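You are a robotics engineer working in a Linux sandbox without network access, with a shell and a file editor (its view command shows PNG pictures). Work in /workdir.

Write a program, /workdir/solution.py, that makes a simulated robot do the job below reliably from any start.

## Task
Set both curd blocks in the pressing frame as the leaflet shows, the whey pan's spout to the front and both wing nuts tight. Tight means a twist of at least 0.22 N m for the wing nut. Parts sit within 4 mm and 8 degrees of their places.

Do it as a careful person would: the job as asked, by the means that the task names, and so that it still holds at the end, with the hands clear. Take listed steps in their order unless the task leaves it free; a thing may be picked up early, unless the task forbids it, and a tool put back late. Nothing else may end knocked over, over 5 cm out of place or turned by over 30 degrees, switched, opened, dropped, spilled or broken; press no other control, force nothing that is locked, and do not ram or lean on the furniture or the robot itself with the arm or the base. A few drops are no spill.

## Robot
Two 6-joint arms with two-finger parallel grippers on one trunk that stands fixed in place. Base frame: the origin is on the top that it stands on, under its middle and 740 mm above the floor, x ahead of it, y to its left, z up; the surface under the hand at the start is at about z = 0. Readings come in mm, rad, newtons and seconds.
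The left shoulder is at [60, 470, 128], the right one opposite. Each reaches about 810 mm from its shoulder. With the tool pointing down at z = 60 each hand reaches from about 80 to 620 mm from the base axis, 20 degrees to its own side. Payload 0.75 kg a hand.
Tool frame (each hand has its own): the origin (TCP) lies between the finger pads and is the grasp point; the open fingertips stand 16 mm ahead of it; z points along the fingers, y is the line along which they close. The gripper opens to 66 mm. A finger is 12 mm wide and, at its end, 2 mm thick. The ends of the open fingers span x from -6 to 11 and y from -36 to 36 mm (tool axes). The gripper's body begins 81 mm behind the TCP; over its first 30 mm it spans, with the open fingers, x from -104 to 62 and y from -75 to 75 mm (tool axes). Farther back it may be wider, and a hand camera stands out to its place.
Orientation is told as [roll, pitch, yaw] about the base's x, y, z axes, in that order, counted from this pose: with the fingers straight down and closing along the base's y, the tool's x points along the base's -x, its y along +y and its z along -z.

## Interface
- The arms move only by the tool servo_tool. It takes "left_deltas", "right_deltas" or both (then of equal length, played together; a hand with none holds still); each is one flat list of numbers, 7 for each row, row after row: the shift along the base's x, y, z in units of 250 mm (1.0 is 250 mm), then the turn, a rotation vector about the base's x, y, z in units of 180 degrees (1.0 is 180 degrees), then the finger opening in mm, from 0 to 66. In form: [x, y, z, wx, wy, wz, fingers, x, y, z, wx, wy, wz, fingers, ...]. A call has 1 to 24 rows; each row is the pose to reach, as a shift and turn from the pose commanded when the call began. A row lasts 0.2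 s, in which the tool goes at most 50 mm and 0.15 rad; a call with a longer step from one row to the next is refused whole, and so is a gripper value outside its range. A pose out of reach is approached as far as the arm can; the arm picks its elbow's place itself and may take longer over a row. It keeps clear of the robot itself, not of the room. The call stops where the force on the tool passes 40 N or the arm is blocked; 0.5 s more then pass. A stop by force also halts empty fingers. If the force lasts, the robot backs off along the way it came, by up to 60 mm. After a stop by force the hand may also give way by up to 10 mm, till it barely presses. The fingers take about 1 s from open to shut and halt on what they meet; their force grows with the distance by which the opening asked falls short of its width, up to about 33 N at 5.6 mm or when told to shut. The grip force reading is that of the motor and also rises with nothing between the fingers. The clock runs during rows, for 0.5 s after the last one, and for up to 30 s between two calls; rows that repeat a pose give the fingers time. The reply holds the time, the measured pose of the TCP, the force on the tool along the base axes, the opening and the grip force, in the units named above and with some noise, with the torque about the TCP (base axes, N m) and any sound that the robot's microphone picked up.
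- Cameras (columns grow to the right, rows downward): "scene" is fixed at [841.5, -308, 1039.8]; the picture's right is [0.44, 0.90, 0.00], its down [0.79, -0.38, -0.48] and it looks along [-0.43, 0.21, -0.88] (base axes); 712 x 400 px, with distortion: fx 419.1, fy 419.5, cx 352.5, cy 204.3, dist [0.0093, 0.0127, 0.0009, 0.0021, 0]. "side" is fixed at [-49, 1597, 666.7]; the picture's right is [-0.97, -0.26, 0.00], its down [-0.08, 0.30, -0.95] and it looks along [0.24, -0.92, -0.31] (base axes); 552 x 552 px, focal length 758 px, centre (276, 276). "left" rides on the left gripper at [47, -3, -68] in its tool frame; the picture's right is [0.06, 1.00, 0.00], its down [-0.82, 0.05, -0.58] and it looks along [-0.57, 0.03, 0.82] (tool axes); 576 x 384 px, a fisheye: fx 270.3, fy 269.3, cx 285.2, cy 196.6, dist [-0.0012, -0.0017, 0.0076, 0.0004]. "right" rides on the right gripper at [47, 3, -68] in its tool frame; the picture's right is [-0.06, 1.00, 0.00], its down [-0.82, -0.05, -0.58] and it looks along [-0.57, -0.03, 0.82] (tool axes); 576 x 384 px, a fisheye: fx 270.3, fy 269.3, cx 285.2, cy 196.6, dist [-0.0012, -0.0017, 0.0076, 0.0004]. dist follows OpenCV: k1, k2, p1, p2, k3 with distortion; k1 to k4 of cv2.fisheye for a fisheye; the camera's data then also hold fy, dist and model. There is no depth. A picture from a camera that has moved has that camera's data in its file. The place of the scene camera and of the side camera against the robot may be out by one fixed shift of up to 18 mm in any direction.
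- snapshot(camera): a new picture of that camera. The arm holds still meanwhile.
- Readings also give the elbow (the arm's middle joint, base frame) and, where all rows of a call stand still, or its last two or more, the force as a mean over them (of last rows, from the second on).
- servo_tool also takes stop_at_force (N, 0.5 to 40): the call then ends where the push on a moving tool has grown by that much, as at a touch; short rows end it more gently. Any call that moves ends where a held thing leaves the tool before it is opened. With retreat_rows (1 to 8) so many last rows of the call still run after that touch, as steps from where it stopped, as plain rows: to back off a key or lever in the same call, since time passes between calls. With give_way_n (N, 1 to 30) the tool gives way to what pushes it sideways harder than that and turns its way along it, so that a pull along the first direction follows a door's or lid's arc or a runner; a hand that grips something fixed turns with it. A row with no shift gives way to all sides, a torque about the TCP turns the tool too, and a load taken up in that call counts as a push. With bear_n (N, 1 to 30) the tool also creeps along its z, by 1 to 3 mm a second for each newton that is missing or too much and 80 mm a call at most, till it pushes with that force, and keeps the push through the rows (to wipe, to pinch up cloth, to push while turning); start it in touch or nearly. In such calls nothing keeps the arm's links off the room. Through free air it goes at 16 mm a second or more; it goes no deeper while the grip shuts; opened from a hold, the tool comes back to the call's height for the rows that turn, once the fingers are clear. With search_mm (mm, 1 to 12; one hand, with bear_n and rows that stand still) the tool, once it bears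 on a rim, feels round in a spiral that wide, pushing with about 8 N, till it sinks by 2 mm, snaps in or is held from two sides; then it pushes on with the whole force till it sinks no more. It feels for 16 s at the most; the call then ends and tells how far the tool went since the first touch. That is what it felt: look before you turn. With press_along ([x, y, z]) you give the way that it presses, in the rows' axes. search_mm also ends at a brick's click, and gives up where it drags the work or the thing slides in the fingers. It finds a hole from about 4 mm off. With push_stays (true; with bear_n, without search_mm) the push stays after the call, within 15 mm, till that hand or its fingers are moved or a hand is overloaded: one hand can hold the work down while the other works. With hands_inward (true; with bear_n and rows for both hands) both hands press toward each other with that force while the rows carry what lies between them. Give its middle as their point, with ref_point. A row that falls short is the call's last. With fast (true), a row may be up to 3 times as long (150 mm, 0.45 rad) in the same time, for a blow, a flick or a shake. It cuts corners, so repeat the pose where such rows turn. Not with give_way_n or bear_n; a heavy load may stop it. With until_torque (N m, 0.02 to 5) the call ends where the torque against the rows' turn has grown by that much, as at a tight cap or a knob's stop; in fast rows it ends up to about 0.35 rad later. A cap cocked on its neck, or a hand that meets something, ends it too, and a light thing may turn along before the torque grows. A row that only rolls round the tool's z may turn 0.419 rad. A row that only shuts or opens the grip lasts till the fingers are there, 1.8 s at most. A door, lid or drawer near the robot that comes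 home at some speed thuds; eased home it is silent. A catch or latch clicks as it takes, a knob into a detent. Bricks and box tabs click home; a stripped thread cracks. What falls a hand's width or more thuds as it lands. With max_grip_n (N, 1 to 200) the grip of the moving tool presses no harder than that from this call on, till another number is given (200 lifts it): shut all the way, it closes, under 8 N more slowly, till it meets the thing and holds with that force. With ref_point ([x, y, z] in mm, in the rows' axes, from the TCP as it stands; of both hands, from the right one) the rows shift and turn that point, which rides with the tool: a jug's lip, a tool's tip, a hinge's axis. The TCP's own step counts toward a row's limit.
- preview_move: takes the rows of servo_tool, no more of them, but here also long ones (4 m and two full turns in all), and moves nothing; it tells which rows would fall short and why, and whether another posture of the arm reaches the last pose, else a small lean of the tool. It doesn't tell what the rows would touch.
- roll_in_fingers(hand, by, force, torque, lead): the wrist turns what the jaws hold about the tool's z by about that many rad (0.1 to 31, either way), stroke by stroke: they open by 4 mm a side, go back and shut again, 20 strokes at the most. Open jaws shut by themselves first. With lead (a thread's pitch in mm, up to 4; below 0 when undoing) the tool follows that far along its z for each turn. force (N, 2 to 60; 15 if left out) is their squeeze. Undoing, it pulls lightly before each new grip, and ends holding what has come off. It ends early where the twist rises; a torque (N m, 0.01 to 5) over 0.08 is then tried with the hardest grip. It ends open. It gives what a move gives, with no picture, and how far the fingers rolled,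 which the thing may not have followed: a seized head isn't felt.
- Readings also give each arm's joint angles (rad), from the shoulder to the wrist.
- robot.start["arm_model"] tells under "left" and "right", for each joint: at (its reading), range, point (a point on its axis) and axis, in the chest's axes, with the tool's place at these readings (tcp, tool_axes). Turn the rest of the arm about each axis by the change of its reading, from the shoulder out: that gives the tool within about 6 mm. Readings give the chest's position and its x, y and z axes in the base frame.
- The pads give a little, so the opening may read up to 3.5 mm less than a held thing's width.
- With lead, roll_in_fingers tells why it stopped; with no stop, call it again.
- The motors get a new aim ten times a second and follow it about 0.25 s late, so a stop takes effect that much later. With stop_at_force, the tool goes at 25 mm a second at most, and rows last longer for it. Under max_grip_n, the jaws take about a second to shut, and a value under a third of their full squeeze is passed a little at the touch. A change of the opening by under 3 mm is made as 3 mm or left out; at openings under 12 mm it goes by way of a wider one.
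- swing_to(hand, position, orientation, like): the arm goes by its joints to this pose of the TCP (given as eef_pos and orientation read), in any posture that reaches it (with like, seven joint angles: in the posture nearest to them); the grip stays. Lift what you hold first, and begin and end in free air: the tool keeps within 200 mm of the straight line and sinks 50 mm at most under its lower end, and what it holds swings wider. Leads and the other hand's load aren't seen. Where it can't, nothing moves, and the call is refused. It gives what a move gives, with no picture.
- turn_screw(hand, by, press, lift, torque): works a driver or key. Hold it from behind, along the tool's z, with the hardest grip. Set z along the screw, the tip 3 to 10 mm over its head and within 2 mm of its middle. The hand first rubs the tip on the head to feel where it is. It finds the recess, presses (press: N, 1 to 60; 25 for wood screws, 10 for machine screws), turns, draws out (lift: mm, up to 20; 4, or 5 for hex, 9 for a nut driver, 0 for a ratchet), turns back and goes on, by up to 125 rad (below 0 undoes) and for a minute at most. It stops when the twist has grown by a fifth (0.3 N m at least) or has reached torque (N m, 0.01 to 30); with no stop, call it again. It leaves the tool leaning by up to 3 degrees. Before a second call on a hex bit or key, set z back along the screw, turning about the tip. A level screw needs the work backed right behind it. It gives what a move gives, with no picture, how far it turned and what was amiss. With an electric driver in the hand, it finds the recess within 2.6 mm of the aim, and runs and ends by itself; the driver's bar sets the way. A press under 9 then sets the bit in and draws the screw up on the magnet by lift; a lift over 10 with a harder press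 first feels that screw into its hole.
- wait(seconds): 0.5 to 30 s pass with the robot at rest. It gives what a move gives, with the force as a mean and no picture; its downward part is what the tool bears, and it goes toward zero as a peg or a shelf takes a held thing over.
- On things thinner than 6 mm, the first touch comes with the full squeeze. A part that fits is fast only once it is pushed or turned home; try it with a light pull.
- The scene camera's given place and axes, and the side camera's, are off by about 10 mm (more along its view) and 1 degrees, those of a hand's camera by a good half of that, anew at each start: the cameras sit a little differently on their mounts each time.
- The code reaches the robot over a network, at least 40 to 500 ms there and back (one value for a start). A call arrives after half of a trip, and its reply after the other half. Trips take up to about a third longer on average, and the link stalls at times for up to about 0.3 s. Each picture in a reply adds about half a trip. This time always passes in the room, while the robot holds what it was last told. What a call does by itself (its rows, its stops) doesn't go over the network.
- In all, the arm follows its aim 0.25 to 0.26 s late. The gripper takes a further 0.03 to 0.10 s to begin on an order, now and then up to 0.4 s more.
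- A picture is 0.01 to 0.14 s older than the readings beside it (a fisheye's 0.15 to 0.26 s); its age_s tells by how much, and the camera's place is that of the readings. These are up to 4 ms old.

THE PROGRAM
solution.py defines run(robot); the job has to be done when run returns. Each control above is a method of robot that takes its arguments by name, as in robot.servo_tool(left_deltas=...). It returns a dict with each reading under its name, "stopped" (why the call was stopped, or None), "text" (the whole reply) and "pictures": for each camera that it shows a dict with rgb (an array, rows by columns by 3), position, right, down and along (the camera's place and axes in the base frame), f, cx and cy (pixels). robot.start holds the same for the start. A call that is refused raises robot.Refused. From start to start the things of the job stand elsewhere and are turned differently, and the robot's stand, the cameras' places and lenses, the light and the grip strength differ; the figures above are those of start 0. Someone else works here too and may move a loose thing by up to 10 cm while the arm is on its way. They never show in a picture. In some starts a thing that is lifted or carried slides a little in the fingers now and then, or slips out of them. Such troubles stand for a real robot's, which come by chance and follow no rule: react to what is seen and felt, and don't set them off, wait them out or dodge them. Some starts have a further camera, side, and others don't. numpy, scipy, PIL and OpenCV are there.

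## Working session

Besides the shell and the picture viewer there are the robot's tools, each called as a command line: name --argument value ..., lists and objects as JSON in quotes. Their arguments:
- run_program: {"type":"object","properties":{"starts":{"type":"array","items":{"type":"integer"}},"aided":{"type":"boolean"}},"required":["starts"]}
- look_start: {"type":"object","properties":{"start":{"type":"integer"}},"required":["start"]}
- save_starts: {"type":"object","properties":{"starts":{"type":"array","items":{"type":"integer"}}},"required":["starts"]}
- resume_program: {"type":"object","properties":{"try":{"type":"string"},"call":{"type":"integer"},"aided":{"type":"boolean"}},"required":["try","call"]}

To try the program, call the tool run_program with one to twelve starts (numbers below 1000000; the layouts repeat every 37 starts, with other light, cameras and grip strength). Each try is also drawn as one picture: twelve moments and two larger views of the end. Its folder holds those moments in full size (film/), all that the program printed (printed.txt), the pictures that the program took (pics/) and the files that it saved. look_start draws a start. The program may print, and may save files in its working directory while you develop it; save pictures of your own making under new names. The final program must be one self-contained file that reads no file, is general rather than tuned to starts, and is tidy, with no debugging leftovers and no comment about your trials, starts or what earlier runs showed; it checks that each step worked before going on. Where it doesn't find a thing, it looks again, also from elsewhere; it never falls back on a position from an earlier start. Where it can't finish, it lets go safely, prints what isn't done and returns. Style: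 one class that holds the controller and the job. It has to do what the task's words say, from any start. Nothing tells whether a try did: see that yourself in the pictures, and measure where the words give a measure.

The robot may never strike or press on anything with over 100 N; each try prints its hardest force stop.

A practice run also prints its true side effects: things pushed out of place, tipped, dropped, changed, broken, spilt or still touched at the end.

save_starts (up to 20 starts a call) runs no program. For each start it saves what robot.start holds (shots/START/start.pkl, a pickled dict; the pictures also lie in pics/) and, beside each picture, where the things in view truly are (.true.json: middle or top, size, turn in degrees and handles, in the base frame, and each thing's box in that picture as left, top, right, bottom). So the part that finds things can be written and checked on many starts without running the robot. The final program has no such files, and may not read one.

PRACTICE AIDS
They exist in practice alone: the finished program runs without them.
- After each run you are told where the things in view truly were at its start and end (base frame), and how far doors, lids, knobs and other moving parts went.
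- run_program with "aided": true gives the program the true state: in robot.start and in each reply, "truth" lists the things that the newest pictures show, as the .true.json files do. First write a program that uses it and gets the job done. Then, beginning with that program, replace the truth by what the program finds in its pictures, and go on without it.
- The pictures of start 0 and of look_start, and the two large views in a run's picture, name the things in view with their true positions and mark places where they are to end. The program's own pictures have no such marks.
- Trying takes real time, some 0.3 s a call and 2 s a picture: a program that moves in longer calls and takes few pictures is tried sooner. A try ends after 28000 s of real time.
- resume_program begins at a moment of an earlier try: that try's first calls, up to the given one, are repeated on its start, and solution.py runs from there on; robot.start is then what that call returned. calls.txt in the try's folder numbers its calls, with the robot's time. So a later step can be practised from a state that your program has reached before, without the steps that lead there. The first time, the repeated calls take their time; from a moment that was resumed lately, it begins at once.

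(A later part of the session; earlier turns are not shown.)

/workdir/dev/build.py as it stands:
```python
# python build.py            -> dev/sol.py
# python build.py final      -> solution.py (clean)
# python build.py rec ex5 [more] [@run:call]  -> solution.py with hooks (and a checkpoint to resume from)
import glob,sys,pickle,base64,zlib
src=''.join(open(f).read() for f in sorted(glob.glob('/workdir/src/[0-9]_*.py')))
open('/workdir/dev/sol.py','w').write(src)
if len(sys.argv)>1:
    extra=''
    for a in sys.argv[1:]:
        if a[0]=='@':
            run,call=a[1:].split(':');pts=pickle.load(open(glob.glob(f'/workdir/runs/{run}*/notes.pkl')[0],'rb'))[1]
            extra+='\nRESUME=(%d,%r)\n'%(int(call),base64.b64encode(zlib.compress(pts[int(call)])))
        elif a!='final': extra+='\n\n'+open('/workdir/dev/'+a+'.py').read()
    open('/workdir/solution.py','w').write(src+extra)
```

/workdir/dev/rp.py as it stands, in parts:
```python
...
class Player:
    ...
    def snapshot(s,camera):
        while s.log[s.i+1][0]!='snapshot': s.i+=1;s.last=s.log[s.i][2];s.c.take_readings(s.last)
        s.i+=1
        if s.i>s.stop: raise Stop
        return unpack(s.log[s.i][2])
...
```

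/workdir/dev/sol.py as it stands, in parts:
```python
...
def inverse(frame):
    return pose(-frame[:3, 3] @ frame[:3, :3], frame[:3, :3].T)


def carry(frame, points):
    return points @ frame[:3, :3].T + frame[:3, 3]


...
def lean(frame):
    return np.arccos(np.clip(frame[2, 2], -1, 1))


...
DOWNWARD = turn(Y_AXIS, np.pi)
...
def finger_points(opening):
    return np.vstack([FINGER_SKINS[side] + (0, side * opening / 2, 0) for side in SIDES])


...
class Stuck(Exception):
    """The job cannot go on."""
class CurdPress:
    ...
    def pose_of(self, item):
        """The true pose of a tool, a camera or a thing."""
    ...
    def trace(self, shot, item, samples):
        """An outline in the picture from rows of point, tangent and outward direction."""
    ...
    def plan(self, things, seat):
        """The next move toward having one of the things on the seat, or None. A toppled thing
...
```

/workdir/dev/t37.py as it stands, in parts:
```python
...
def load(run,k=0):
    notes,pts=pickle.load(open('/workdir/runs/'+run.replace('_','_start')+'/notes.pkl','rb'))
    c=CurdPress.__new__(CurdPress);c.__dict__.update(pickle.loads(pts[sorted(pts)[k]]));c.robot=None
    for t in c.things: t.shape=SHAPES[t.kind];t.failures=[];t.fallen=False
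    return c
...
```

```bash
cd /workdir/dev; for r in 50 62 58; do grep -n -E 'CHECKPOINT (follower|spring)' ../runs/038_start$r/trace.txt | head -3; done; cat > t67.py <<'E'
# trace of one stage with the mould offsets
import sys,glob,pickle,re,numpy as np
run,st,stage=sys.argv[1:4]
d=f'/workdir/runs/{run}_start{st}'
notes,pts=pickle.load(open(d+'/notes.pkl','rb'))
def off(poses,kind):
    F=[p for k,p in poses if k=='frame'][0];r=[]
    for k,p in poses:
        if k==kind:
            T=np.linalg.inv(F)@p;x,y,z=T[:3,3]
            if abs(x)<10 and abs(y)<60 and z>15: r.append((y,x,y-(0 if kind in('pan','guide') else 48*np.sign(y))))
    return [a[1:] for a in sorted(r)]
k=-1;on=False
for l in open(d+'/trace.txt'):
    l=re.sub(r' +',' ',l.strip()).replace('[ ','[').replace(' ]',']')
    if 'CHECKPOINT' in l: k+=1;on=False
    if ' PUT' in l: on=True
    if k==int(stage) and on and 'TEXT' not in l:
        n=int(l.split()[0]);ex=''
        if ' look ' in l and n in notes: l=l.split('inhand')[0].split('|')[0];ex=' M '+' / '.join('%.1f,%.1f'%a for a in off(notes[n]['poses'],'mould'))
        print(l[:110]+ex)
E
python t67.py 038 50 7; python t67.py 038 62 7; python t67.py 038 58 6
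```

```text
155:187 CHECKPOINT follower
176:209 CHECKPOINT follower
201:235 CHECKPOINT spring
149:179 CHECKPOINT follower
175:208 CHECKPOINT follower
196:233 CHECKPOINT spring
140:169 CHECKPOINT follower
162:194 CHECKPOINT follower
181:214 CHECKPOINT spring
217 PUT [-21.4 20. -8.8 9.3]
219 look r follower sup 0.94 rel [1.3 -0.2 74.5] lean 0.5 yaw 44.8  M -2.1,-0.7 / -1.2,-0.8
221 look r follower sup 0.96 rel [-1.2 -0.3 28.2] lean 0.5 yaw 45.1  M -2.3,-0.6 / -1.3,-0.7
222 glide err [-0.9 -0.4 -1.6] [-0.3 0.2 -0.1] F [1.7 0.2 0.9] w 18.8
223 look r follower sup 0.92 rel [-0.7 -0.2 19.] lean 0.3 yaw 44.9  M -2.4,-0.6 / -1.4,-0.7
224 glide err [-0.1 0. 2.8] [0.3 -0.3 -0.1] F [3.5 4.9 -0.4] w 18.8
225 look r follower sup 0.88 rel [0.5 0.2 22.8] lean 0.4 yaw 44.9  M -2.5,-0.6 / -1.5,-0.7
226 glide err [0.2 0.3 1.8] [0.3 -0.3 -0.1] F [-2.8 -2.8 0.2] w 18.8
227 look r follower sup 0.91 rel [0.7 0.3 21.8] lean 0.3 yaw 44.9  M -2.6,-0.6 / -1.6,-0.6
228 glide err [0.3 -0.4 -1.5] [0.1 0.1 -0.1] F [0.8 1.3 1.5] w 18.8
229 look r follower sup 0.70 rel [0.7 0. 8.6] lean 0.2 yaw 44.8  M -2.6,-0.6 / -1.6,-0.6
230 glide err [-0.3 -0.3 -1.9] [-0.2 0.2 0.] F [-1.5 -1.9 2.1] w 18.8
231 glide err [0.7 0.4 1.5] [0.3 -0.2 0.] F [-1.7 0.3 -4.4] w 18.8
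232 glide err [0.6 -0.2 -1.6] [-0.2 0.2 0.] F [-5.4 -5.5 -1.2] w 18.8
233 fingers 34 -> 33.7 F [3.5 3.2 1.4]
234 glide err [0.2 0.6 2.1] [0.3 -0.3 0.1] F [-0.1 -0.3 -3.8] w 33.7
235 look r follower sup 0.92 rel [1.4 0.2 0.] lean 0.4 yaw -0.0  M -2.4,-0.5 / -1.7,-0.5
219 PUT [-22.2 19.1 -5.6 6.6]
223 look r follower sup 1.00 rel [3.4 11.8 225.] lean 17.9 yaw 75.2  M -1.1,-1.3 / 0.3,-2.1
225 look r follower sup 0.95 rel [1.3 0.2 31.6] lean 0.0 yaw 74.9  M -1.3,-1.4 / 0.1,-2.2
226 glide err [0.8 0.3 1.1] [-0.1 -0. -0.] F [-0.5 0. 2.2] w 18.5
227 look r follower sup 0.95 rel [0.9 0.7 21.4] lean 0.2 yaw 74.9  M -1.5,-1.4 / 0.0,-2.3
228 glide err [0.2 -0.2 0.1] [0.1 -0.1 -0.] F [1. 0.5 2.7] w 18.5
229 look r follower sup 0.95 rel [0.4 0.4 10.] lean 0.3 yaw 75.0  M -1.6,-1.5 / -0.0,-2.4
230 glide err [0.1 -0.5 1.] [0.3 -0.1 -0.1] F [1.1 0.9 2.6] w 18.5
231 fingers 34 -> 33.7 F [0.9 2.2 1.7]
232 glide err [0.2 0.1 2.] [0.3 -0.1 -0.] F [0.4 1. -3.] w 33.7
233 look r follower sup 0.97 rel [1. 0.4 0.1] lean 0.6 yaw 0.0  M -1.5,-1.4 / -0.1,-2.5
178 PUT [-20.4 17.9 -8.4 8.6]
181 look r follower sup 0.99 rel [1.1 -0.3 46.2] lean 0.2 yaw 60.1  M -0.2,0.4 / -1.2,-1.9
183 look r follower sup 0.97 rel [-0.4 0.6 29.7] lean 0.2 yaw 60.1  M -0.2,0.4 / -1.2,-2.3
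184 glide err [0.3 0.5 2.] [0.1 -0.1 -0.1] F [5.7 8.6 2.2] w 18.7
185 look r follower sup 0.95 rel [0.4 1. 22.5] lean 0.1 yaw 59.8  M -0.2,0.3 / -1.3,-2.4
186 glide err [0. -0.2 1.2] [-0. 0. -0.2] F [5. 8.2 0.8] w 18.7
187 look r follower sup 0.94 rel [0.1 -0.3 21.3] lean 0.1 yaw 59.8  M -0.1,0.2 / -1.3,-2.5
188 glide err [-0.4 -0.2 -0.4] [-0. -0. 0.1] F [1.4 1.6 3.1] w 18.7
189 look r follower sup 0.80 rel [0.1 0.3 9.6] lean 0.2 yaw 60.1  M -0.1,0.1 / -1.3,-2.7
190 glide err [-0.2 -0.2 -1.4] [-0.1 0.3 0.] F [-0.8 0. 2.] w 18.7
191 glide err [-0.1 -0.3 -1.] [-0.1 0.1 0.] F [1.1 0.2 -2.7] w 18.7
192 fingers 34 -> 33.7 F [1.6 1.5 -2.3]
193 glide err [-0.2 0.2 -2.2] [-0.2 0.1 0.] F [-0.2 -1.2 -3.9] w 33.7
194 look r follower sup 0.97 rel [0.2 1.1 0.1] lean 0.7 yaw 0.0  M -0.1,0.1 / -1.4,-2.6
```

```bash
cd /workdir/dev; cp ../solution.py ../tmp/final_v6.py; python build.py rec ex5; python - <<'E'
import glob,json
f=glob.glob('/workdir/shots/0/pics/*.true.json')+glob.glob('/workdir/shots/0/*.true.json');print(f[:2]);print(open(f[0]).read()[:700])
E
```

```text
['/workdir/shots/0/pics/000_side.true.json', '/workdir/shots/0/pics/000_scene.true.json']
{"time_s": 0.0, "things": [{"name": "whey pan", "centre": [269.0, 236.0, 9.0], "size": [178.0, 116.0, 18.0], "yaw": -96.0, "tilt": 0, "foot_top_z": [0.0, 18.0], "box": [261, 338, 335, 387]}, {"name": "mould guide", "centre": [424.0, 214.0, 15.0], "size": [170.0, 74.0, 30.0], "yaw": 63.0, "tilt": 0, "foot_top_z": [0.0, 30.0], "box": [201, 336, 269, 369]}, {"name": "baby mould", "centre": [462.0, -181.0, 33.0], "size": [59.0, 59.0, 66.0], "yaw": 122.0, "tilt": 0, "foot_top_z": [0.0, 66.0], "box": [258, 262, 276, 293]}, {"name": "curd block", "centre": [348.0, -289.0, 23.0], "size": [49.0, 49.0, 46.0], "yaw": -72.0, "tilt": 0, "foot_top_z":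 [0.0, 46.0], "box": [312, 260, 331, 282]}, {"name": "m
```

run_program --starts '[64,86,93]' --aided true

```text
start 64: the program ran to its end; ended at 1281 s after 722 calls; force stops 0; side effects: none; picture: runs/040_start64/film.png
truly, at the start (base frame, mm): whey pan middle [161.0, 162.0, 9.0], turned -78.0 degrees; mould guide middle [321.0, 186.0, 15.0], turned -110.0 degrees; baby mould middle [657.0, -380.0, 33.0], turned 60.0 degrees; curd block middle [332.0, -239.0, 23.0], turned -75.0 degrees; mould follower middle [244.0, -320.0, 18.0], turned 2.0 degrees; press spring middle [349.0, -330.0, 20.0], turned -114.0 degrees; spring pad middle [466.0, 448.0, 9.0], turned -15.0 degrees; baby mould middle [436.0, -487.0, 33.0], turned -127.0 degrees; curd block middle [454.0, -347.0, 23.0], turned 43.0 degrees; mould follower middle [225.0, -418.0, 18.0], turned 155.0 degrees; press spring middle [452.0, -220.0, 20.0], turned -160.0 degrees; spring pad middle [364.0, 364.0, 9.0], turned -63.0 degrees; pressing bar middle [515.0, 254.0, 9.0], turned -87.0 degrees; wing nut middle [239.0, -195.0, 13.0], turned -58.0 degrees; wing nut middle [136.0, -294.0, 13.0], turned -106.0 degrees; leaflet middle [675.0, -69.0, 133.0], turned -88.0 degrees
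truly, at the end (base frame, mm): whey pan middle [354.0, -40.0, 29.0], turned -90.0 degrees; mould guide middle [370.0, -40.0, 39.0], turned 90.0 degrees; baby mould middle [370.0, -88.0, 57.0], turned 2.0 degrees; curd block middle [370.0, -89.0, 51.0], turned -57.0 degrees; mould follower middle [368.0, 7.0, 92.0], turned 18.0 degrees; press spring middle [371.0, -87.0, 106.0], turned -99.0 degrees; spring pad middle [368.0, 9.0, 127.0], turned -45.0 degrees; baby mould middle [369.0, 7.0, 57.0], turned -68.0 degrees; curd block middle [368.0, 5.0, 51.0], turned 89.0 degrees; mould follower middle [371.0, -87.0, 92.0], turned -176.0 degrees; press spring middle [368.0, 8.0, 106.0], turned -142.0 degrees; spring pad middle [371.0, -87.0, 127.0], turned 88.0 degrees; pressing bar middle [371.0, -40.0, 146.0], turned 90.0 degrees; wing nut middle [370.0, -148.0, 167.0], turned 9.0 degrees; wing nut middle [370.0, 68.0, 167.0], turned 16.0 degrees
calls 722 cpu 78 15 2

start 86: the program ran to its end; ended at 1316 s after 717 calls; force stops 1, the hardest at 40 N; side effects: none; picture: runs/040_start86/film.png
truly, at the start (base frame, mm): whey pan middle [279.0, 220.0, 9.0], turned -98.0 degrees; mould guide middle [425.0, 185.0, 15.0], turned -87.0 degrees; baby mould middle [322.0, -375.0, 33.0], turned 106.0 degrees; curd block middle [332.0, -294.0, 23.0], turned -83.0 degrees; mould follower middle [509.0, -29.0, 18.0], turned -60.0 degrees; press spring middle [295.0, -220.0, 20.0], turned -36.0 degrees; spring pad middle [117.0, 6.0, 9.0], turned 123.0 degrees; baby mould middle [551.0, -481.0, 33.0], turned 159.0 degrees; curd block middle [414.0, -365.0, 23.0], turned -87.0 degrees; mould follower middle [272.0, -26.0, 18.0], turned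 134.0 degrees; press spring middle [324.0, -449.0, 20.0], turned -61.0 degrees; spring pad middle [458.0, 355.0, 9.0], turned -14.0 degrees; pressing bar middle [528.0, 195.0, 9.0], turned -93.0 degrees; wing nut middle [143.0, -204.0, 13.0], turned -112.0 degrees; wing nut middle [238.0, -233.0, 13.0], turned -82.0 degrees
truly, at the end (base frame, mm): whey pan middle [354.0, -41.0, 29.0], turned -90.0 degrees; mould guide middle [372.0, -41.0, 39.0], turned 89.0 degrees; baby mould middle [371.0, 8.0, 57.0], turned 135.0 degrees; curd block middle [372.0, -88.0, 51.0], turned -56.0 degrees; mould follower middle [371.0, -88.0, 92.0], turned -121.0 degrees; press spring middle [372.0, -88.0, 106.0], turned -65.0 degrees; spring pad middle [371.0, -88.0, 127.0], turned -177.0 degrees; baby mould middle [371.0, -88.0, 57.0], turned -172.0 degrees; curd block middle [370.0, 7.0, 51.0], turned -56.0 degrees; mould follower middle [371.0, 9.0, 92.0], turned 180.0 degrees; press spring middle [371.0, 10.0, 106.0], turned -2.0 degrees; spring pad middle [370.0, 10.0, 127.0], turned -43.0 degrees; pressing bar middle [369.0, -39.0, 146.0], turned -90.0 degrees; wing nut middle [370.0, 68.0, 167.0], turned 90.0 degrees; wing nut middle [370.0, -148.0, 167.0], turned -5.0 degrees
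calls 717 cpu 79 15 2

start 93: the program ran to its end; ended at 1599 s after 756 calls; force stops 0; side effects: none; picture: runs/040_start93/film.png
truly, at the start (base frame, mm): whey pan middle [260.0, 296.0, 9.0], turned -101.0 degrees; mould guide middle [443.0, 234.0, 15.0], turned -65.0 degrees; baby mould middle [520.0, -255.0, 33.0], turned 115.0 degrees; curd block middle [394.0, -198.0, 23.0], turned -60.0 degrees; mould follower middle [244.0, 43.0, 18.0], turned -92.0 degrees; press spring middle [216.0, -347.0, 20.0], turned 70.0 degrees; spring pad middle [282.0, 488.0, 9.0], turned 94.0 degrees; baby mould middle [691.0, -349.0, 33.0], turned 17.0 degrees; curd block middle [418.0, -342.0, 23.0], turned -92.0 degrees; mould follower middle [289.0, -379.0, 18.0], turned -177.0 degrees; press spring middle [628.0, -278.0, 20.0], turned 67.0 degrees; spring pad middle [444.0, 471.0, 9.0], turned 142.0 degrees; pressing bar middle [551.0, 279.0, 9.0], turned -90.0 degrees; wing nut middle [175.0, -140.0, 13.0], turned 22.0 degrees; wing nut middle [240.0, -232.0, 13.0], turned -91.0 degrees
truly, at the end (base frame, mm): whey pan middle [353.0, 11.0, 29.0], turned -90.0 degrees; mould guide middle [370.0, 11.0, 39.0], turned -90.0 degrees; baby mould middle [369.0, -37.0, 57.0], turned 124.0 degrees; curd block middle [369.0, 58.0, 51.0], turned -19.0 degrees; mould follower middle [370.0, 59.0, 92.0], turned -77.0 degrees; press spring middle [370.0, -36.0, 106.0], turned 131.0 degrees; spring pad middle [371.0, 58.0, 127.0], turned 34.0 degrees; baby mould middle [369.0, 59.0, 57.0], turned 61.0 degrees; curd block middle [368.0, -38.0, 51.0], turned -55.0 degrees; mould follower middle [370.0, -37.0, 92.0], turned 167.0 degrees; press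 spring middle [371.0, 59.0, 106.0], turned 111.0 degrees; spring pad middle [370.0, -36.0, 127.0], turned 128.0 degrees; pressing bar middle [370.0, 10.0, 146.0], turned -90.0 degrees; wing nut middle [370.0, 118.0, 167.0], turned -84.0 degrees; wing nut middle [370.0, -98.0, 167.0], turned 6.0 degrees
calls 756 cpu 85 15 2
```

```bash
cd /workdir/dev; cat > t68.py <<'E'
# true offsets of the stack along the trace (aided runs)
import sys,glob,pickle,re,numpy as np
run,st=sys.argv[1:3];stages=[int(a) for a in sys.argv[3:]]
d=f'/workdir/runs/{run}_start{st}'
notes,pts=pickle.load(open(d+'/notes.pkl','rb'));log=pickle.load(open(d+'/log.pkl','rb'))
F=[p for k,p in notes[max(notes)]['poses'] if k=='frame'][0];c0=np.array([220,-90])+50*np.round((F[:2,3]-(220,-90))/50)
def tru(n):
    r={}
    for t in log[n][2].get('truth',()):
        x,y=np.array(t['centre'][:2])-c0;z=t['centre'][2];k={'whey pan':'p','mould guide':'g','baby mould':'m','curd block':'c','mould follower':'f'}.get(t['name'])
        if k and abs(x)<25 and abs(y)<60 and 20<z<125:
            r[k+('' if k in 'pg' else 'RL'[int(y>0)])]='%d,%d'%(x+17*(k=='p'),y-(0 if k in'pg' else 48*np.sign(y)))+(',z%d'%z if k in'cf' and z not in(51,92) else '')+(' t%d'%t['tilt'] if t['tilt'] else '')
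    return r
def off(poses,kind):
    F=[p for k,p in poses if k=='frame'][0];r=[]
    for k,p in poses:
        if k==kind:
            T=np.linalg.inv(F)@p;x,y,z=T[:3,3]
            if abs(x)<10 and abs(y)<60 and z>15: r.append((y,x,y-(0 if kind in('pan','guide') else 48*np.sign(y))))
    return [a[1:] for a in sorted(r)]
k=-1;on=False;last={}
for l in open(d+'/trace.txt'):
    l=re.sub(r' +',' ',l.strip()).replace('[ ','[').replace(' ]',']')
    if 'CHECKPOINT' in l: k+=1;on=False
    if ' PUT' in l: on=True
    if 'TEXT' in l or not l[0].isdigit(): continue
    n=int(l.split()[0]);ex='';ch={}
    if ' look ' in l or 'shows curd' in l:
        t=tru(n);ch={a:b for a,b in t.items() if last.get(a)!=b};last.update(t)
        l=l.split('lean')[0]
        if n in notes: ex=' M '+'/'.join('%.1f,%.1f'%a for a in off(notes[n]['poses'],'mould'))
    if k in stages and on or ch and not stages: print(l[:70].replace('glide err','g').replace('look ','')+ex,' '.join(a+'='+b for a,b in ch.items()))
E
python t68.py 040 64 4 5; echo; python t68.py 040 86 4 5; echo; python t68.py 040 93 4 5
```

```text
Traceback (most recent call last):
  File "/workdir/dev/t68.py", line 31, in <module>
    if n in notes: ex=' M '+'/'.join('%.1f,%.1f'%a for a in off(notes[n]['poses'],'mould'))
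                                                            ~~~^^^^^^^^^^^^^^^^^^^^^^^^^^^
  File "/workdir/dev/t68.py", line 15, in off
    F=[p for k,p in poses if k=='frame'][0];r=[]
      ~~~~~~~~~~~~~~~~~~~~~~~~~~~~~~~~~~^^^
IndexError: list index out of range
Traceback (most recent call last):
  File "/workdir/dev/t68.py", line 31, in <module>
    if n in notes: ex=' M '+'/'.join('%.1f,%.1f'%a for a in off(notes[n]['poses'],'mould'))
                                                            ~~~^^^^^^^^^^^^^^^^^^^^^^^^^^^
  File "/workdir/dev/t68.py", line 15, in off
    F=[p for k,p in poses if k=='frame'][0];r=[]
      ~~~~~~~~~~~~~~~~~~~~~~~~~~~~~~~~~~^^^
IndexError: list index out of range
Traceback (most recent call last):
  File "/workdir/dev/t68.py", line 31, in <module>
    if n in notes: ex=' M '+'/'.join('%.1f,%.1f'%a for a in off(notes[n]['poses'],'mould'))
                                                            ~~~^^^^^^^^^^^^^^^^^^^^^^^^^^^
  File "/workdir/dev/t68.py", line 15, in off
    F=[p for k,p in poses if k=='frame'][0];r=[]
      ~~~~~~~~~~~~~~~~~~~~~~~~~~~~~~~~~~^^^
IndexError: list index out of range
```

```bash
cd /workdir/dev; sed -i "s/if n in notes: ex=/if n in notes and k>1: ex=/" t68.py; python t68.py 040 64 4 5; echo; python t68.py 040 86 4 5; echo; python t68.py 040 93 4 5
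```

```text
152 PUT [-22.9 20.8 -7.1 4.3] 
155 r curd sup 0.72 rel [-2.1 0.1 92.2]  M -0.7,1.4/-0.0,0.8 
157 r curd sup 0.87 rel [-0.5 -0.6 79.7]  M -0.7,1.5/-0.1,0.8 
158 g [-0.1 -0.4 4.4] [0.2 -0. 0.] F [4.9 9.4 -0.1] w 43.5 
159 r curd sup 0.68 rel [-0.2 -0.8 71.2]  M -0.7,1.4/-0.1,0.8 cL=-1,-1,z123
160 g [-0.8 -1.1 -2.6] [0. -0. 0.1] F [2.3 2. 0.7] w 43.5 
161 r curd sup 0.62 rel [-0.8 -1.5 63.4]  M -0.7,1.4/-0.1,0.8 cL=-1,-1,z115
162 g [-0.3 -1. -1.6] [-0.1 -0. -0.1] F [-5.1 -7.3 -2.8] w 43. 
163 r curd sup 0.61 rel [-0.2 -1.8 64.2]  M -0.7,1.4/-0.1,0.9 cL=-1,-1,z116 t1
164 g [0.1 -0.9 -1.4] [-0.2 0.4 -0.2] F [-5.8 -7.6 -2.5] w 43. 
165 r curd sup 0.70 rel [0. -1.7 64.7]  M -0.7,1.4/-0.1,0.9 cL=0,-1,z116 t1
166 g [0.8 -0.1 3.] [-0.2 -0. 0.1] F [1.4 2.4 1.6] w 43.5 
167 r curd sup 0.67 rel [1. -0.8 58.9]  M -0.7,1.5/-0.1,0.8 cL=0,-1,z111 t1
168 g [0.2 0. -0.6] [-0.4 0.1 -0.1] F [0.4 0.3 1.9] w 43.5 
169 fingers 64 -> 63.6 F [0.3 2. 2.5] 
170 g [-0.9 0.1 -0.7] [-0.1 -0.1 0.2] F [0.4 1.9 -3.1] w 63.6 
171 shows curd True g=0,0 mL=-1,-1 cL=-2,-2
179 PUT [-22.1 21.4 -6.6 4.6] 
181 r curd sup 0.95 rel [-122.5 1.5 91.7]  M -0.7,1.2/-0.1,0.6 
183 r curd sup 0.95 rel [0.5 0.3 79.7]  M -0.7,1.1/-0.3,0.5 
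184 g [0.4 -0.6 -2.8] [-0.1 0.1 -0.4] F [0.5 0.7 1.3] w 43.9 
185 r curd sup 0.99 rel [-0. -1.1 63.6]  M -0.8,1.0/-0.3,0.5 cR=-1,0,z115
186 g [-0.2 -0.6 -0.9] [-0.3 0.3 -0.1] F [-0.1 -2.2 -0.2] w 43 
187 r curd sup 0.98 rel [0. -1.1 54.9]  M -0.9,0.9/-0.3,0.5 cR=-1,0,z106 t1
188 g [-0.1 -0.3 -0.] [-0.2 0.1 0.] F [-0.3 -0.9 1.2] w 43.9 
189 fingers 64 -> 63.9 F [-1.4 -2.7 -0.2] 
190 g [0.5 -1.1 -0.2] [0.1 -0.2 -0.] F [-0.1 -0.2 -2.7] w 63.9 
191 shows curd True cR=-1,-1

168 PUT [-21.9 17.5 -8.8 9.2] 
171 r curd sup 0.97 rel [0.4 0. 91.4]  M -0.4,-1.4/1.4,-0.9 
173 r curd sup 0.92 rel [0.4 1.4 79.9]  M -0.4,-1.3/1.3,-0.9 
174 g [-1. -0.6 -2.] [0.1 0.1 0.1] F [5.8 9.7 1.] w 42.2 
175 r curd sup 0.86 rel [-1.6 -0.3 64.4]  M -0.4,-1.3/1.1,-1.1 cL=-1,-1,z116 t1
176 g [1. -1.4 -0.9] [0. -0. -0.] F [1.4 1.1 1.6] w 42.2 
177 r curd sup 0.93 rel [0.2 -1.2 55.]  M -0.4,-1.3/1.0,-1.3 cL=1,-2,z106 t1
178 g [1. -1. -2.3] [-0.1 0.1 0.2] F [0.5 2. 1.9] w 42.2 
179 g [0.3 -1.1 -0.9] [-0.2 0.1 0.2] F [-2.3 -3.1 -3.3] w 42.2 
180 g [1.6 1.3 1.4] [0.5 -0.3 0.3] F [3. 4.1 -2.1] w 42.2 
181 fingers 64 -> 63.9 F [1.3 1.4 -1.9] 
182 g [0.4 -0. -0.4] [-0.2 0.1 0.] F [0. -1.7 -2.1] w 63.9 
183 shows curd True g=1,-1 mL=2,0 cL=2,2
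191 PUT [-23.7 17.6 -6.8 9.4] 
193 r curd sup 0.97 rel [0.7 1.5 183.1]  M -0.6,-1.4/1.0,-1.2 
195 r curd sup 0.98 rel [-0.5 0.8 77.7]  M -0.7,-1.5/1.1,-1.3 
196 g [0.7 -0.7 -0.7] [-0.1 -0. -0.1] F [0.6 0.2 0.8] w 42.8 
197 r curd sup 0.99 rel [0.9 -0.4 65.8]  M -0.8,-1.5/1.1,-1.3 cR=0,-2,z117
198 g [0.6 0. -1.] [-0.1 -0.1 0.1] F [1.2 0.8 2.2] w 42.8 
199 r curd sup 0.98 rel [1. 0.6 55.]  M -0.9,-1.5/1.2,-1.3 cR=0,-1,z106
200 g [-0. -0.4 -1.1] [-0.1 -0.1 0.2] F [1.7 1.1 2.] w 42.8 
201 fingers 64 -> 63.9 F [-0.2 -0.9 1.1] 
202 g [-0.4 0.1 1.2] [-0.2 0.2 -0.1] F [-0.7 -0.5 -3.4] w 63.9 
203 shows curd True cR=0,-1

179 PUT [-23.5 19.3 -6.4 6.7] 
182 r curd sup 0.96 rel [1.2 1.9 152.1]  M 1.0,2.1/0.8,1.0 
184 r curd sup 0.99 rel [-0.2 0.2 80.3]  M 1.0,2.2/0.7,0.9 
185 g [-0.2 0.1 3.6] [0.3 -0.2 0.3] F [2.8 3.6 0.7] w 43.3 
186 r curd sup 1.00 rel [-0.4 -0. 69.7]  M 1.0,2.1/0.7,0.8 cL=0,1,z121
187 g [-0. 0.3 -0.9] [-0.1 0. -0.1] F [-5.6 -7.8 -3.3] w 43.3 
188 r curd sup 1.00 rel [-0.1 0.1 64.7]  M 1.0,2.1/0.6,0.7 cL=0,1,z116 t1
189 g [-0.8 -0.6 -6.] [-0.3 0.3 -0.1] F [4.9 8.5 -0.7] w 43.3 
190 r curd sup 0.99 rel [-0.9 -1.3 50.2]  M 1.0,2.2/0.5,0.6 cL=-1,-1,z102 t1 mL=0,1
191 g [0.4 0.4 -1.8] [-0. 0.1 -0.1] F [1.5 2. 1.3] w 43.3 
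192 g [-1.2 -1.1 -2.3] [-0.5 0.3 -0.] F [1.6 3.3 -3.4] w 43.3 
193 g [0.7 2.1 5.1] [0.8 -0.6 -0.1] F [4.4 7.9 -0.6] w 43.3 
193 held up curd 
194 r curd sup 0.95 rel [0.9 2.3 36.2]  M 1.0,2.2/0.3,0.5 g=1,1 cL=1,3,z87 t3 mL=1,2
195 g [-0.4 0.4 -1.3] [0. -0. -0.] F [-5.1 -8.4 -1.7] w 43.3 
196 r curd sup 0.98 rel [-0.4 -0.2 54.6]  M 1.0,2.2/0.3,0.6 cL=0,1,z106 t1
197 g [-0.1 0.3 -0.4] [0.1 -0. -0.] F [1.2 1.6 1.4] w 43.3 
198 fingers 64 -> 64.2 F [0.4 1.3 0.9] 
199 g [-0.8 -0.7 -0.4] [-0.2 0.1 0.1] F [-0.4 -1.4 -2.6] w 64. 
200 shows curd True g=0,1 mR=1,1 cL=-1,-1 mL=0,0
209 PUT [-23. 17.4 -6.4 7.1] 
211 r curd sup 0.95 rel [1. 1.7 180.8]  M 1.0,2.1/0.1,0.5 
214 r curd sup 0.97 rel [0.2 -0.3 77.3]  M 0.8,1.8/-0.1,0.4 
215 g [0.9 1. -4.5] [-0.2 0.4 0.] F [-1.6 -2.3 0.] w 42.9 
216 r curd sup 1.00 rel [0.1 0.2 61.8]  M 0.6,1.6/-0.2,0.4 cR=1,2,z112 t1
217 g [0.5 0.4 -2.1] [-0.2 0.1 0.1] F [4.8 6.4 -0.8] w 42.9 
218 r curd sup 0.98 rel [0.2 -0.1 64.]  M 0.5,1.5/-0.3,0.4 cR=1,1,z114 t1
219 g [0.1 0.4 1.8] [0.1 0. 0.1] F [5.5 6.8 0.9] w 42.9 
220 r curd sup 0.97 rel [-0.4 -0. 57.7]  M 0.3,1.3/-0.4,0.4 cR=0,1,z108 t1
221 g [-1.1 0.1 -0.6] [-0. 0.1 0.1] F [0.5 1.6 1.1] w 42.9 
222 g [-0.3 0.4 0.1] [0.1 0.2 0.1] F [-2.7 -3.3 -1.5] w 42.9 
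223 fingers 64 -> 64.2 F [-2. -3. -0.9] 
224 g [0.6 0.5 2.4] [-0. 0.1 -0.] F [-0.1 -1. -3.7] w 64.2 
225 shows curd True mR=-1,1 cR=-2,0
```

```bash
cd /workdir/dev; cat > ex15.py <<'E'
_unload=Dev.unload;_install=Dev.install
def _peek(s,arm,tag):
    rep=s.robot.snapshot(camera=arm.side);F=s.pose_of(s.frame);c0=np.array([220,-90])+50*np.round((F[:2,3]-(220,-90))/50);r=[]
    for t in rep.get('truth',()):
        x,y=np.array(t['centre'][:2])-c0;z=t['centre'][2];k={'mould guide':'g','baby mould':'m','curd block':'c'}.get(t['name'])
        if k and abs(x)<25 and abs(y)<60 and 20<z<125:
            r.append(k+('' if k=='g' else 'RL'[int(y>0)])+'=%d,%d'%(x,y-(0 if k=='g' else 48*np.sign(y)))+(',z%d'%z if k=='c' and z!=51 else '')+(' t%d'%t['tilt'] if t['tilt'] else ''))
    T=inverse(F)@s.pose_of(arm);tips=carry(T,finger_points(arm.opening))[:,2].min()-90
    say(s.n(),'PEEK',tag,' '.join(sorted(r)),'| tool %.1f %.1f tips %.1f'%(T[0,3],T[1,3],tips),'closing %.0f tilt %.0f'%(np.degrees(np.arctan2(T[1,1],T[0,1])),np.degrees(lean(T@DOWNWARD))))
def unload(s,arm,opening):
    c=arm.load.kind=='curd'
    if c: _peek(s,arm,'before')
    _unload(s,arm,opening)
    if c: _peek(s,arm,'opened')
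_sinks=Dev.sinks_home
def sinks_home(s,plan):
    if plan.thing.kind=='curd': _peek(s,plan.arm,'at rim')
    return _sinks(s,plan)
_rests=Dev.rests_in
def rests_in(s,arm,thing,*a):
    if thing.kind=='curd': _peek(s,arm,'lifted')
    return _rests(s,arm,thing,*a)
def install(s,kind,*a,**k):
    if kind=='follower': raise Stuck('enough')
    return _install(s,kind,*a,**k)
Dev.unload=unload;Dev.install=install;Dev.sinks_home=sinks_home;Dev.rests_in=rests_in
E
python build.py rec ex5 ex15
```

```text
(no output)
```

run_program --starts '[64,93,50,62]' --aided true

```text
start 64: the program ran to its end; ended at 333 s after 203 calls; force stops 0; side effects: none; picture: runs/041_start64/film.png
truly, at the start (base frame, mm): whey pan middle [161.0, 162.0, 9.0], turned -78.0 degrees; mould guide middle [321.0, 186.0, 15.0], turned -110.0 degrees; baby mould middle [657.0, -380.0, 33.0], turned 60.0 degrees; curd block middle [332.0, -239.0, 23.0], turned -75.0 degrees; mould follower middle [244.0, -320.0, 18.0], turned 2.0 degrees; press spring middle [349.0, -330.0, 20.0], turned -114.0 degrees; spring pad middle [466.0, 448.0, 9.0], turned -15.0 degrees; baby mould middle [436.0, -487.0, 33.0], turned -127.0 degrees; curd block middle [454.0, -347.0, 23.0], turned 43.0 degrees; mould follower middle [225.0, -418.0, 18.0], turned 155.0 degrees; press spring middle [452.0, -220.0, 20.0], turned -160.0 degrees; spring pad middle [364.0, 364.0, 9.0], turned -63.0 degrees; pressing bar middle [515.0, 254.0, 9.0], turned -87.0 degrees; wing nut middle [239.0, -195.0, 13.0], turned -58.0 degrees; wing nut middle [136.0, -294.0, 13.0], turned -106.0 degrees; leaflet middle [675.0, -69.0, 133.0], turned -88.0 degrees
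truly, at the end (base frame, mm): whey pan middle [353.0, -40.0, 29.0], turned -90.0 degrees; mould guide middle [371.0, -40.0, 39.0], turned 90.0 degrees; baby mould middle [372.0, -87.0, 57.0], turned 4.0 degrees; curd block middle [372.0, -86.0, 51.0], turned -62.0 degrees; mould follower middle [244.0, -320.0, 18.0], turned 2.0 degrees; press spring middle [349.0, -330.0, 20.0], turned -114.0 degrees; spring pad middle [466.0, 448.0, 9.0], turned -15.0 degrees; baby mould middle [371.0, 7.0, 57.0], turned -67.0 degrees; curd block middle [372.0, 5.0, 51.0], turned 91.0 degrees; mould follower middle [225.0, -418.0, 18.0], turned 155.0 degrees; press spring middle [452.0, -220.0, 20.0], turned -160.0 degrees; spring pad middle [364.0, 364.0, 9.0], turned -63.0 degrees; pressing bar middle [515.0, 254.0, 9.0], turned -87.0 degrees; wing nut middle [239.0, -195.0, 13.0], turned -58.0 degrees; wing nut middle [136.0, -294.0, 13.0], turned -106.0 degrees
Not done, as enough. Not in place: bar, follower, follower, spring, spring, pad, pad, nut, nut. Wing nuts not tight: 2.
calls 203 cpu 31 6 0

start 93: the program ran to its end; ended at 431 s after 209 calls; force stops 0; side effects: none; picture: runs/041_start93/film.png
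truly, at the start (base frame, mm): whey pan middle [260.0, 296.0, 9.0], turned -101.0 degrees; mould guide middle [443.0, 234.0, 15.0], turned -65.0 degrees; baby mould middle [520.0, -255.0, 33.0], turned 115.0 degrees; curd block middle [394.0, -198.0, 23.0], turned -60.0 degrees; mould follower middle [244.0, 43.0, 18.0], turned -92.0 degrees; press spring middle [216.0, -347.0, 20.0], turned 70.0 degrees; spring pad middle [282.0, 488.0, 9.0], turned 94.0 degrees; baby mould middle [691.0, -349.0, 33.0], turned 17.0 degrees; curd block middle [418.0, -342.0, 23.0], turned -92.0 degrees; mould follower middle [289.0, -379.0, 18.0], turned -177.0 degrees; press spring middle [628.0, -278.0, 20.0], turned 67.0 degrees; spring pad middle [444.0, 471.0, 9.0], turned 142.0 degrees; pressing bar middle [551.0, 279.0, 9.0], turned -90.0 degrees; wing nut middle [175.0, -140.0, 13.0], turned 22.0 degrees; wing nut middle [240.0, -232.0, 13.0], turned -91.0 degrees
truly, at the end (base frame, mm): whey pan middle [354.0, 11.0, 29.0], turned -90.0 degrees; mould guide middle [370.0, 10.0, 39.0], turned -90.0 degrees; baby mould middle [369.0, 57.0, 57.0], turned 145.0 degrees; curd block middle [369.0, 56.0, 51.0], turned -19.0 degrees; mould follower middle [244.0, 43.0, 18.0], turned -92.0 degrees; press spring middle [216.0, -347.0, 20.0], turned 70.0 degrees; spring pad middle [282.0, 488.0, 9.0], turned 94.0 degrees; baby mould middle [370.0, -37.0, 57.0], turned -29.0 degrees; curd block middle [371.0, -37.0, 51.0], turned -39.0 degrees; mould follower middle [289.0, -379.0, 18.0], turned -177.0 degrees; press spring middle [628.0, -278.0, 20.0], turned 67.0 degrees; spring pad middle [444.0, 471.0, 9.0], turned 142.0 degrees; pressing bar middle [551.0, 279.0, 9.0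], turned -90.0 degrees; wing nut middle [175.0, -140.0, 13.0], turned 22.0 degrees; wing nut middle [240.0, -232.0, 13.0], turned -91.0 degrees
Not done, as enough. Not in place: bar, follower, follower, spring, spring, pad, pad, nut, nut. Wing nuts not tight: 2.
calls 209 cpu 33 6 0

start 50: the program ran to its end; ended at 325 s after 186 calls; force stops 0; side effects: none; picture: runs/041_start50/film.png
truly, at the start (base frame, mm): whey pan middle [175.0, 181.0, 9.0], turned -56.0 degrees; mould guide middle [359.0, 224.0, 15.0], turned -78.0 degrees; baby mould middle [549.0, -352.0, 33.0], turned -85.0 degrees; curd block middle [511.0, -159.0, 23.0], turned -107.0 degrees; mould follower middle [284.0, -47.0, 18.0], turned -110.0 degrees; press spring middle [183.0, -280.0, 20.0], turned 28.0 degrees; spring pad middle [303.0, 398.0, 9.0], turned -13.0 degrees; baby mould middle [290.0, -499.0, 33.0], turned -136.0 degrees; curd block middle [410.0, -310.0, 23.0], turned 177.0 degrees; mould follower middle [246.0, -165.0, 18.0], turned -154.0 degrees; press spring middle [232.0, -334.0, 20.0], turned -46.0 degrees; spring pad middle [376.0, 461.0, 9.0], turned -100.0 degrees; pressing bar middle [535.0, 201.0, 9.0], turned -87.0 degrees; wing nut middle [319.0, -327.0, 13.0], turned -22.0 degrees; wing nut middle [315.0, -415.0, 13.0], turned -85.0 degrees; leaflet middle [684.0, -71.0, 133.0], turned -92.0 degrees
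truly, at the end (base frame, mm): whey pan middle [352.0, -39.0, 29.0], turned -90.0 degrees; mould guide middle [369.0, -40.0, 39.0], turned 91.0 degrees; baby mould middle [368.0, 7.0, 57.0], turned -40.0 degrees; curd block middle [367.0, 6.0, 51.0], turned -78.0 degrees; mould follower middle [284.0, -47.0, 18.0], turned -110.0 degrees; press spring middle [183.0, -280.0, 20.0], turned 28.0 degrees; spring pad middle [303.0, 398.0, 9.0], turned -13.0 degrees; baby mould middle [369.0, -88.0, 57.0], turned -78.0 degrees; curd block middle [367.0, -87.0, 51.0], turned -168.0 degrees; mould follower middle [246.0, -165.0, 18.0], turned -154.0 degrees; press spring middle [232.0, -334.0, 20.0], turned -46.0 degrees; spring pad middle [376.0, 461.0, 9.0], turned -100.0 degrees; pressing bar middle [535.0, 201.0, 9.0], turned -87.0 degrees; wing nut middle [319.0, -327.0, 13.0], turned -22.0 degrees; wing nut middle [315.0, -415.0, 13.0], turned -85.0 degrees
Not done, as enough. Not in place: bar, follower, follower, spring, spring, pad, pad, nut, nut. Wing nuts not tight: 2.
calls 186 cpu 27 6 0

start 62: the program ran to its end; ended at 367 s after 214 calls; force stops 0; side effects: none; picture: runs/041_start62/film.png
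truly, at the start (base frame, mm): whey pan middle [104.0, 277.0, 9.0], turned -105.0 degrees; mould guide middle [251.0, 297.0, 15.0], turned -86.0 degrees; baby mould middle [357.0, 74.0, 33.0], turned -148.0 degrees; curd block middle [373.0, -109.0, 23.0], turned -111.0 degrees; mould follower middle [109.0, -90.0, 18.0], turned -99.0 degrees; press spring middle [226.0, -326.0, 20.0], turned -85.0 degrees; spring pad middle [129.0, 45.0, 9.0], turned 88.0 degrees; baby mould middle [256.0, -242.0, 33.0], turned -25.0 degrees; curd block middle [353.0, -288.0, 23.0], turned -68.0 degrees; mould follower middle [201.0, -440.0, 18.0], turned -174.0 degrees; press spring middle [12.0, -240.0, 20.0], turned 120.0 degrees; spring pad middle [272.0, 547.0, 9.0], turned -62.0 degrees; pressing bar middle [358.0, 267.0, 9.0], turned 89.0 degrees; wing nut middle [88.0, -166.0, 13.0], turned -113.0 degrees; wing nut middle [117.0, -305.0, 13.0], turned 89.0 degrees; leaflet middle [544.0, 51.0, 133.0], turned -90.0 degrees
truly, at the end (base frame, mm): whey pan middle [203.0, 10.0, 29.0], turned -90.0 degrees; mould guide middle [220.0, 10.0, 39.0], turned -90.0 degrees; baby mould middle [220.0, -37.0, 57.0], turned -163.0 degrees; curd block middle [219.0, 56.0, 51.0], turned -81.0 degrees; mould follower middle [109.0, -90.0, 18.0], turned -99.0 degrees; press spring middle [226.0, -326.0, 20.0], turned -85.0 degrees; spring pad middle [129.0, 45.0, 9.0], turned 88.0 degrees; baby mould middle [220.0, 57.0, 57.0], turned -12.0 degrees; curd block middle [220.0, -38.0, 51.0], turned -26.0 degrees; mould follower middle [201.0, -440.0, 18.0], turned -174.0 degrees; press spring middle [12.0, -240.0, 20.0], turned 120.0 degrees; spring pad middle [272.0, 547.0, 9.0],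 turned -62.0 degrees; pressing bar middle [358.0, 267.0, 9.0], turned 89.0 degrees; wing nut middle [88.0, -166.0, 13.0], turned -113.0 degrees; wing nut middle [117.0, -305.0, 13.0], turned 89.0 degrees; cordless electrode middle [695.0, -470.0, 263.0], turned 0.0 degrees
Not done, as enough. Not in place: bar, follower, follower, spring, spring, pad, pad, nut, nut. Wing nuts not tight: 2.
calls 214 cpu 34 6 0
```

```bash
cd /workdir; for d in runs/041*; do echo $d; grep PEEK $d/trace.txt; done
```

```text
runs/041_start50
152 PEEK at rim cL=-1,-1,z108 t1 g=0,0 mL=0,0 mR=0,1 | tool -0.1 48.2 tips 28.3 closing 150 tilt 15
154 PEEK before cL=-1,-1,z83 t1 g=0,0 mL=0,0 mR=0,1 | tool 0.0 47.7 tips 2.6 closing 150 tilt 15
156 PEEK opened cL=-3,-2 g=-1,0 mL=-2,-1 mR=0,0 | tool -0.0 47.8 tips 2.2 closing 150 tilt 15
158 PEEK lifted cL=-3,-2 g=-1,0 mL=-2,-1 mR=0,0 | tool -0.8 47.4 tips 41.1 closing 150 tilt 15
176 PEEK at rim cL=-3,-2 cR=0,0,z105 t1 g=-1,0 mL=-2,-1 mR=0,0 | tool 1.9 -46.1 tips 25.7 closing 135 tilt 1
180 PEEK before cL=-3,-2 cR=1,1,z84 t1 g=-1,0 mL=-2,-1 mR=0,0 | tool 3.1 -45.3 tips 4.5 closing 135 tilt 0
182 PEEK opened cL=-3,-2 cR=-3,1 g=-1,0 mL=-2,-1 mR=-1,0 | tool 2.8 -45.3 tips 5.5 closing 135 tilt 0
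184 PEEK lifted cL=-3,-2 cR=-3,1 g=-1,0 mL=-2,-1 mR=-1,0 | tool 2.0 -44.8 tips 43.8 closing 135 tilt 0
runs/041_start62
180 PEEK at rim cL=2,-1,z108 t1 g=0,0 mL=0,0 mR=0,1 | tool 2.0 48.1 tips 29.7 closing 165 tilt 8
182 PEEK before cL=-1,-1,z84 t1 g=0,0 mL=0,0 mR=0,1 | tool -0.2 48.5 tips 4.7 closing 165 tilt 8
184 PEEK opened cL=-1,-2 g=0,0 mL=0,-1 mR=0,1 | tool -0.5 48.8 tips 3.9 closing 165 tilt 7
186 PEEK lifted cL=-1,-2 g=0,0 mL=0,-1 mR=0,1 | tool -1.3 48.3 tips 41.7 closing 165 tilt 7
205 PEEK at rim cL=-1,-2 cR=0,0,z107 g=0,0 mL=0,-1 mR=0,1 | tool 0.7 -45.3 tips 28.0 closing 165 tilt 0
207 PEEK before cL=-1,-2 cR=0,0,z82 g=0,0 mL=0,-1 mR=0,1 | tool 0.9 -44.9 tips 3.3 closing 165 tilt 0
209 PEEK opened cL=-1,-2 cR=0,0 g=0,0 mL=0,-1 mR=0,1 | tool 0.8 -45.5 tips 2.3 closing 165 tilt 0
211 PEEK lifted cL=-1,-2 cR=0,0 g=0,0 mL=0,-1 mR=0,1 | tool 1.3 -45.8 tips 41.2 closing 165 tilt 1
runs/041_start64
170 PEEK at rim cL=-2,0,z109 g=0,0 mL=0,0 mR=-1,1 | tool -1.0 50.3 tips 28.5 closing 151 tilt 15
172 PEEK before cL=-1,0,z84 g=0,0 mL=0,0 mR=-1,1 | tool 0.7 49.6 tips 3.3 closing 150 tilt 16
174 PEEK opened cL=2,-3 g=0,0 mL=1,-1 mR=-1,1 | tool 1.2 49.0 tips 2.0 closing 150 tilt 15
176 PEEK lifted cL=2,-3 g=0,0 mL=1,-1 mR=-1,1 | tool 1.3 48.9 tips 39.6 closing 150 tilt 15
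195 PEEK at rim cL=2,-3 cR=0,0,z106 g=0,0 mL=1,-1 mR=-1,1 | tool 2.2 -44.5 tips 28.4 closing 135 tilt 1
197 PEEK before cL=2,-3 cR=0,0,z82 g=0,0 mL=1,-1 mR=-1,1 | tool 2.9 -45.7 tips 3.8 closing 135 tilt 1
199 PEEK opened cL=2,-3 cR=2,3 g=1,0 mL=1,-1 mR=2,1 | tool 2.9 -45.8 tips 3.5 closing 135 tilt 1
201 PEEK lifted cL=2,-3 cR=2,2 g=1,0 mL=1,-1 mR=2,1 | tool 2.9 -46.1 tips 42.7 closing 135 tilt 1
runs/041_start93
170 PEEK at rim cL=-1,-2,z103 t1 g=0,0 mL=-1,-1 mR=1,1 | tool -1.6 44.8 tips 23.3 closing 150 tilt 23
172 PEEK before cL=0,0,z81 t1 g=0,0 mL=-1,-1 mR=1,1 | tool -0.6 46.1 tips 2.1 closing 150 tilt 23
174 PEEK opened cL=-1,-2 g=0,0 mL=-1,-1 mR=1,1 | tool -0.8 46.2 tips 1.2 closing 150 tilt 23
176 PEEK lifted cL=-1,-2 g=0,0 mL=-1,-1 mR=1,1 | tool -1.6 44.8 tips 37.9 closing 150 tilt 23
200 PEEK at rim cL=-1,-2 cR=0,0,z106 g=0,0 mL=-1,-1 mR=1,1 | tool 0.4 -46.6 tips 26.9 closing 165 tilt 0
202 PEEK before cL=-1,-2 cR=0,0,z81 g=0,0 mL=-1,-1 mR=1,1 | tool 0.2 -47.6 tips 0.7 closing 165 tilt 0
204 PEEK opened cL=-1,-2 cR=0,1,z52 t3 g=0,0 mL=-1,-1 mR=-2,1 t3 | tool 1.1 -47.4 tips 0.1 closing 165 tilt 0
206 PEEK lifted cL=-1,-2 cR=1,1 g=0,0 mL=-1,-1 mR=0,1 | tool 1.2 -46.5 tips 40.2 closing 165 tilt 0
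```

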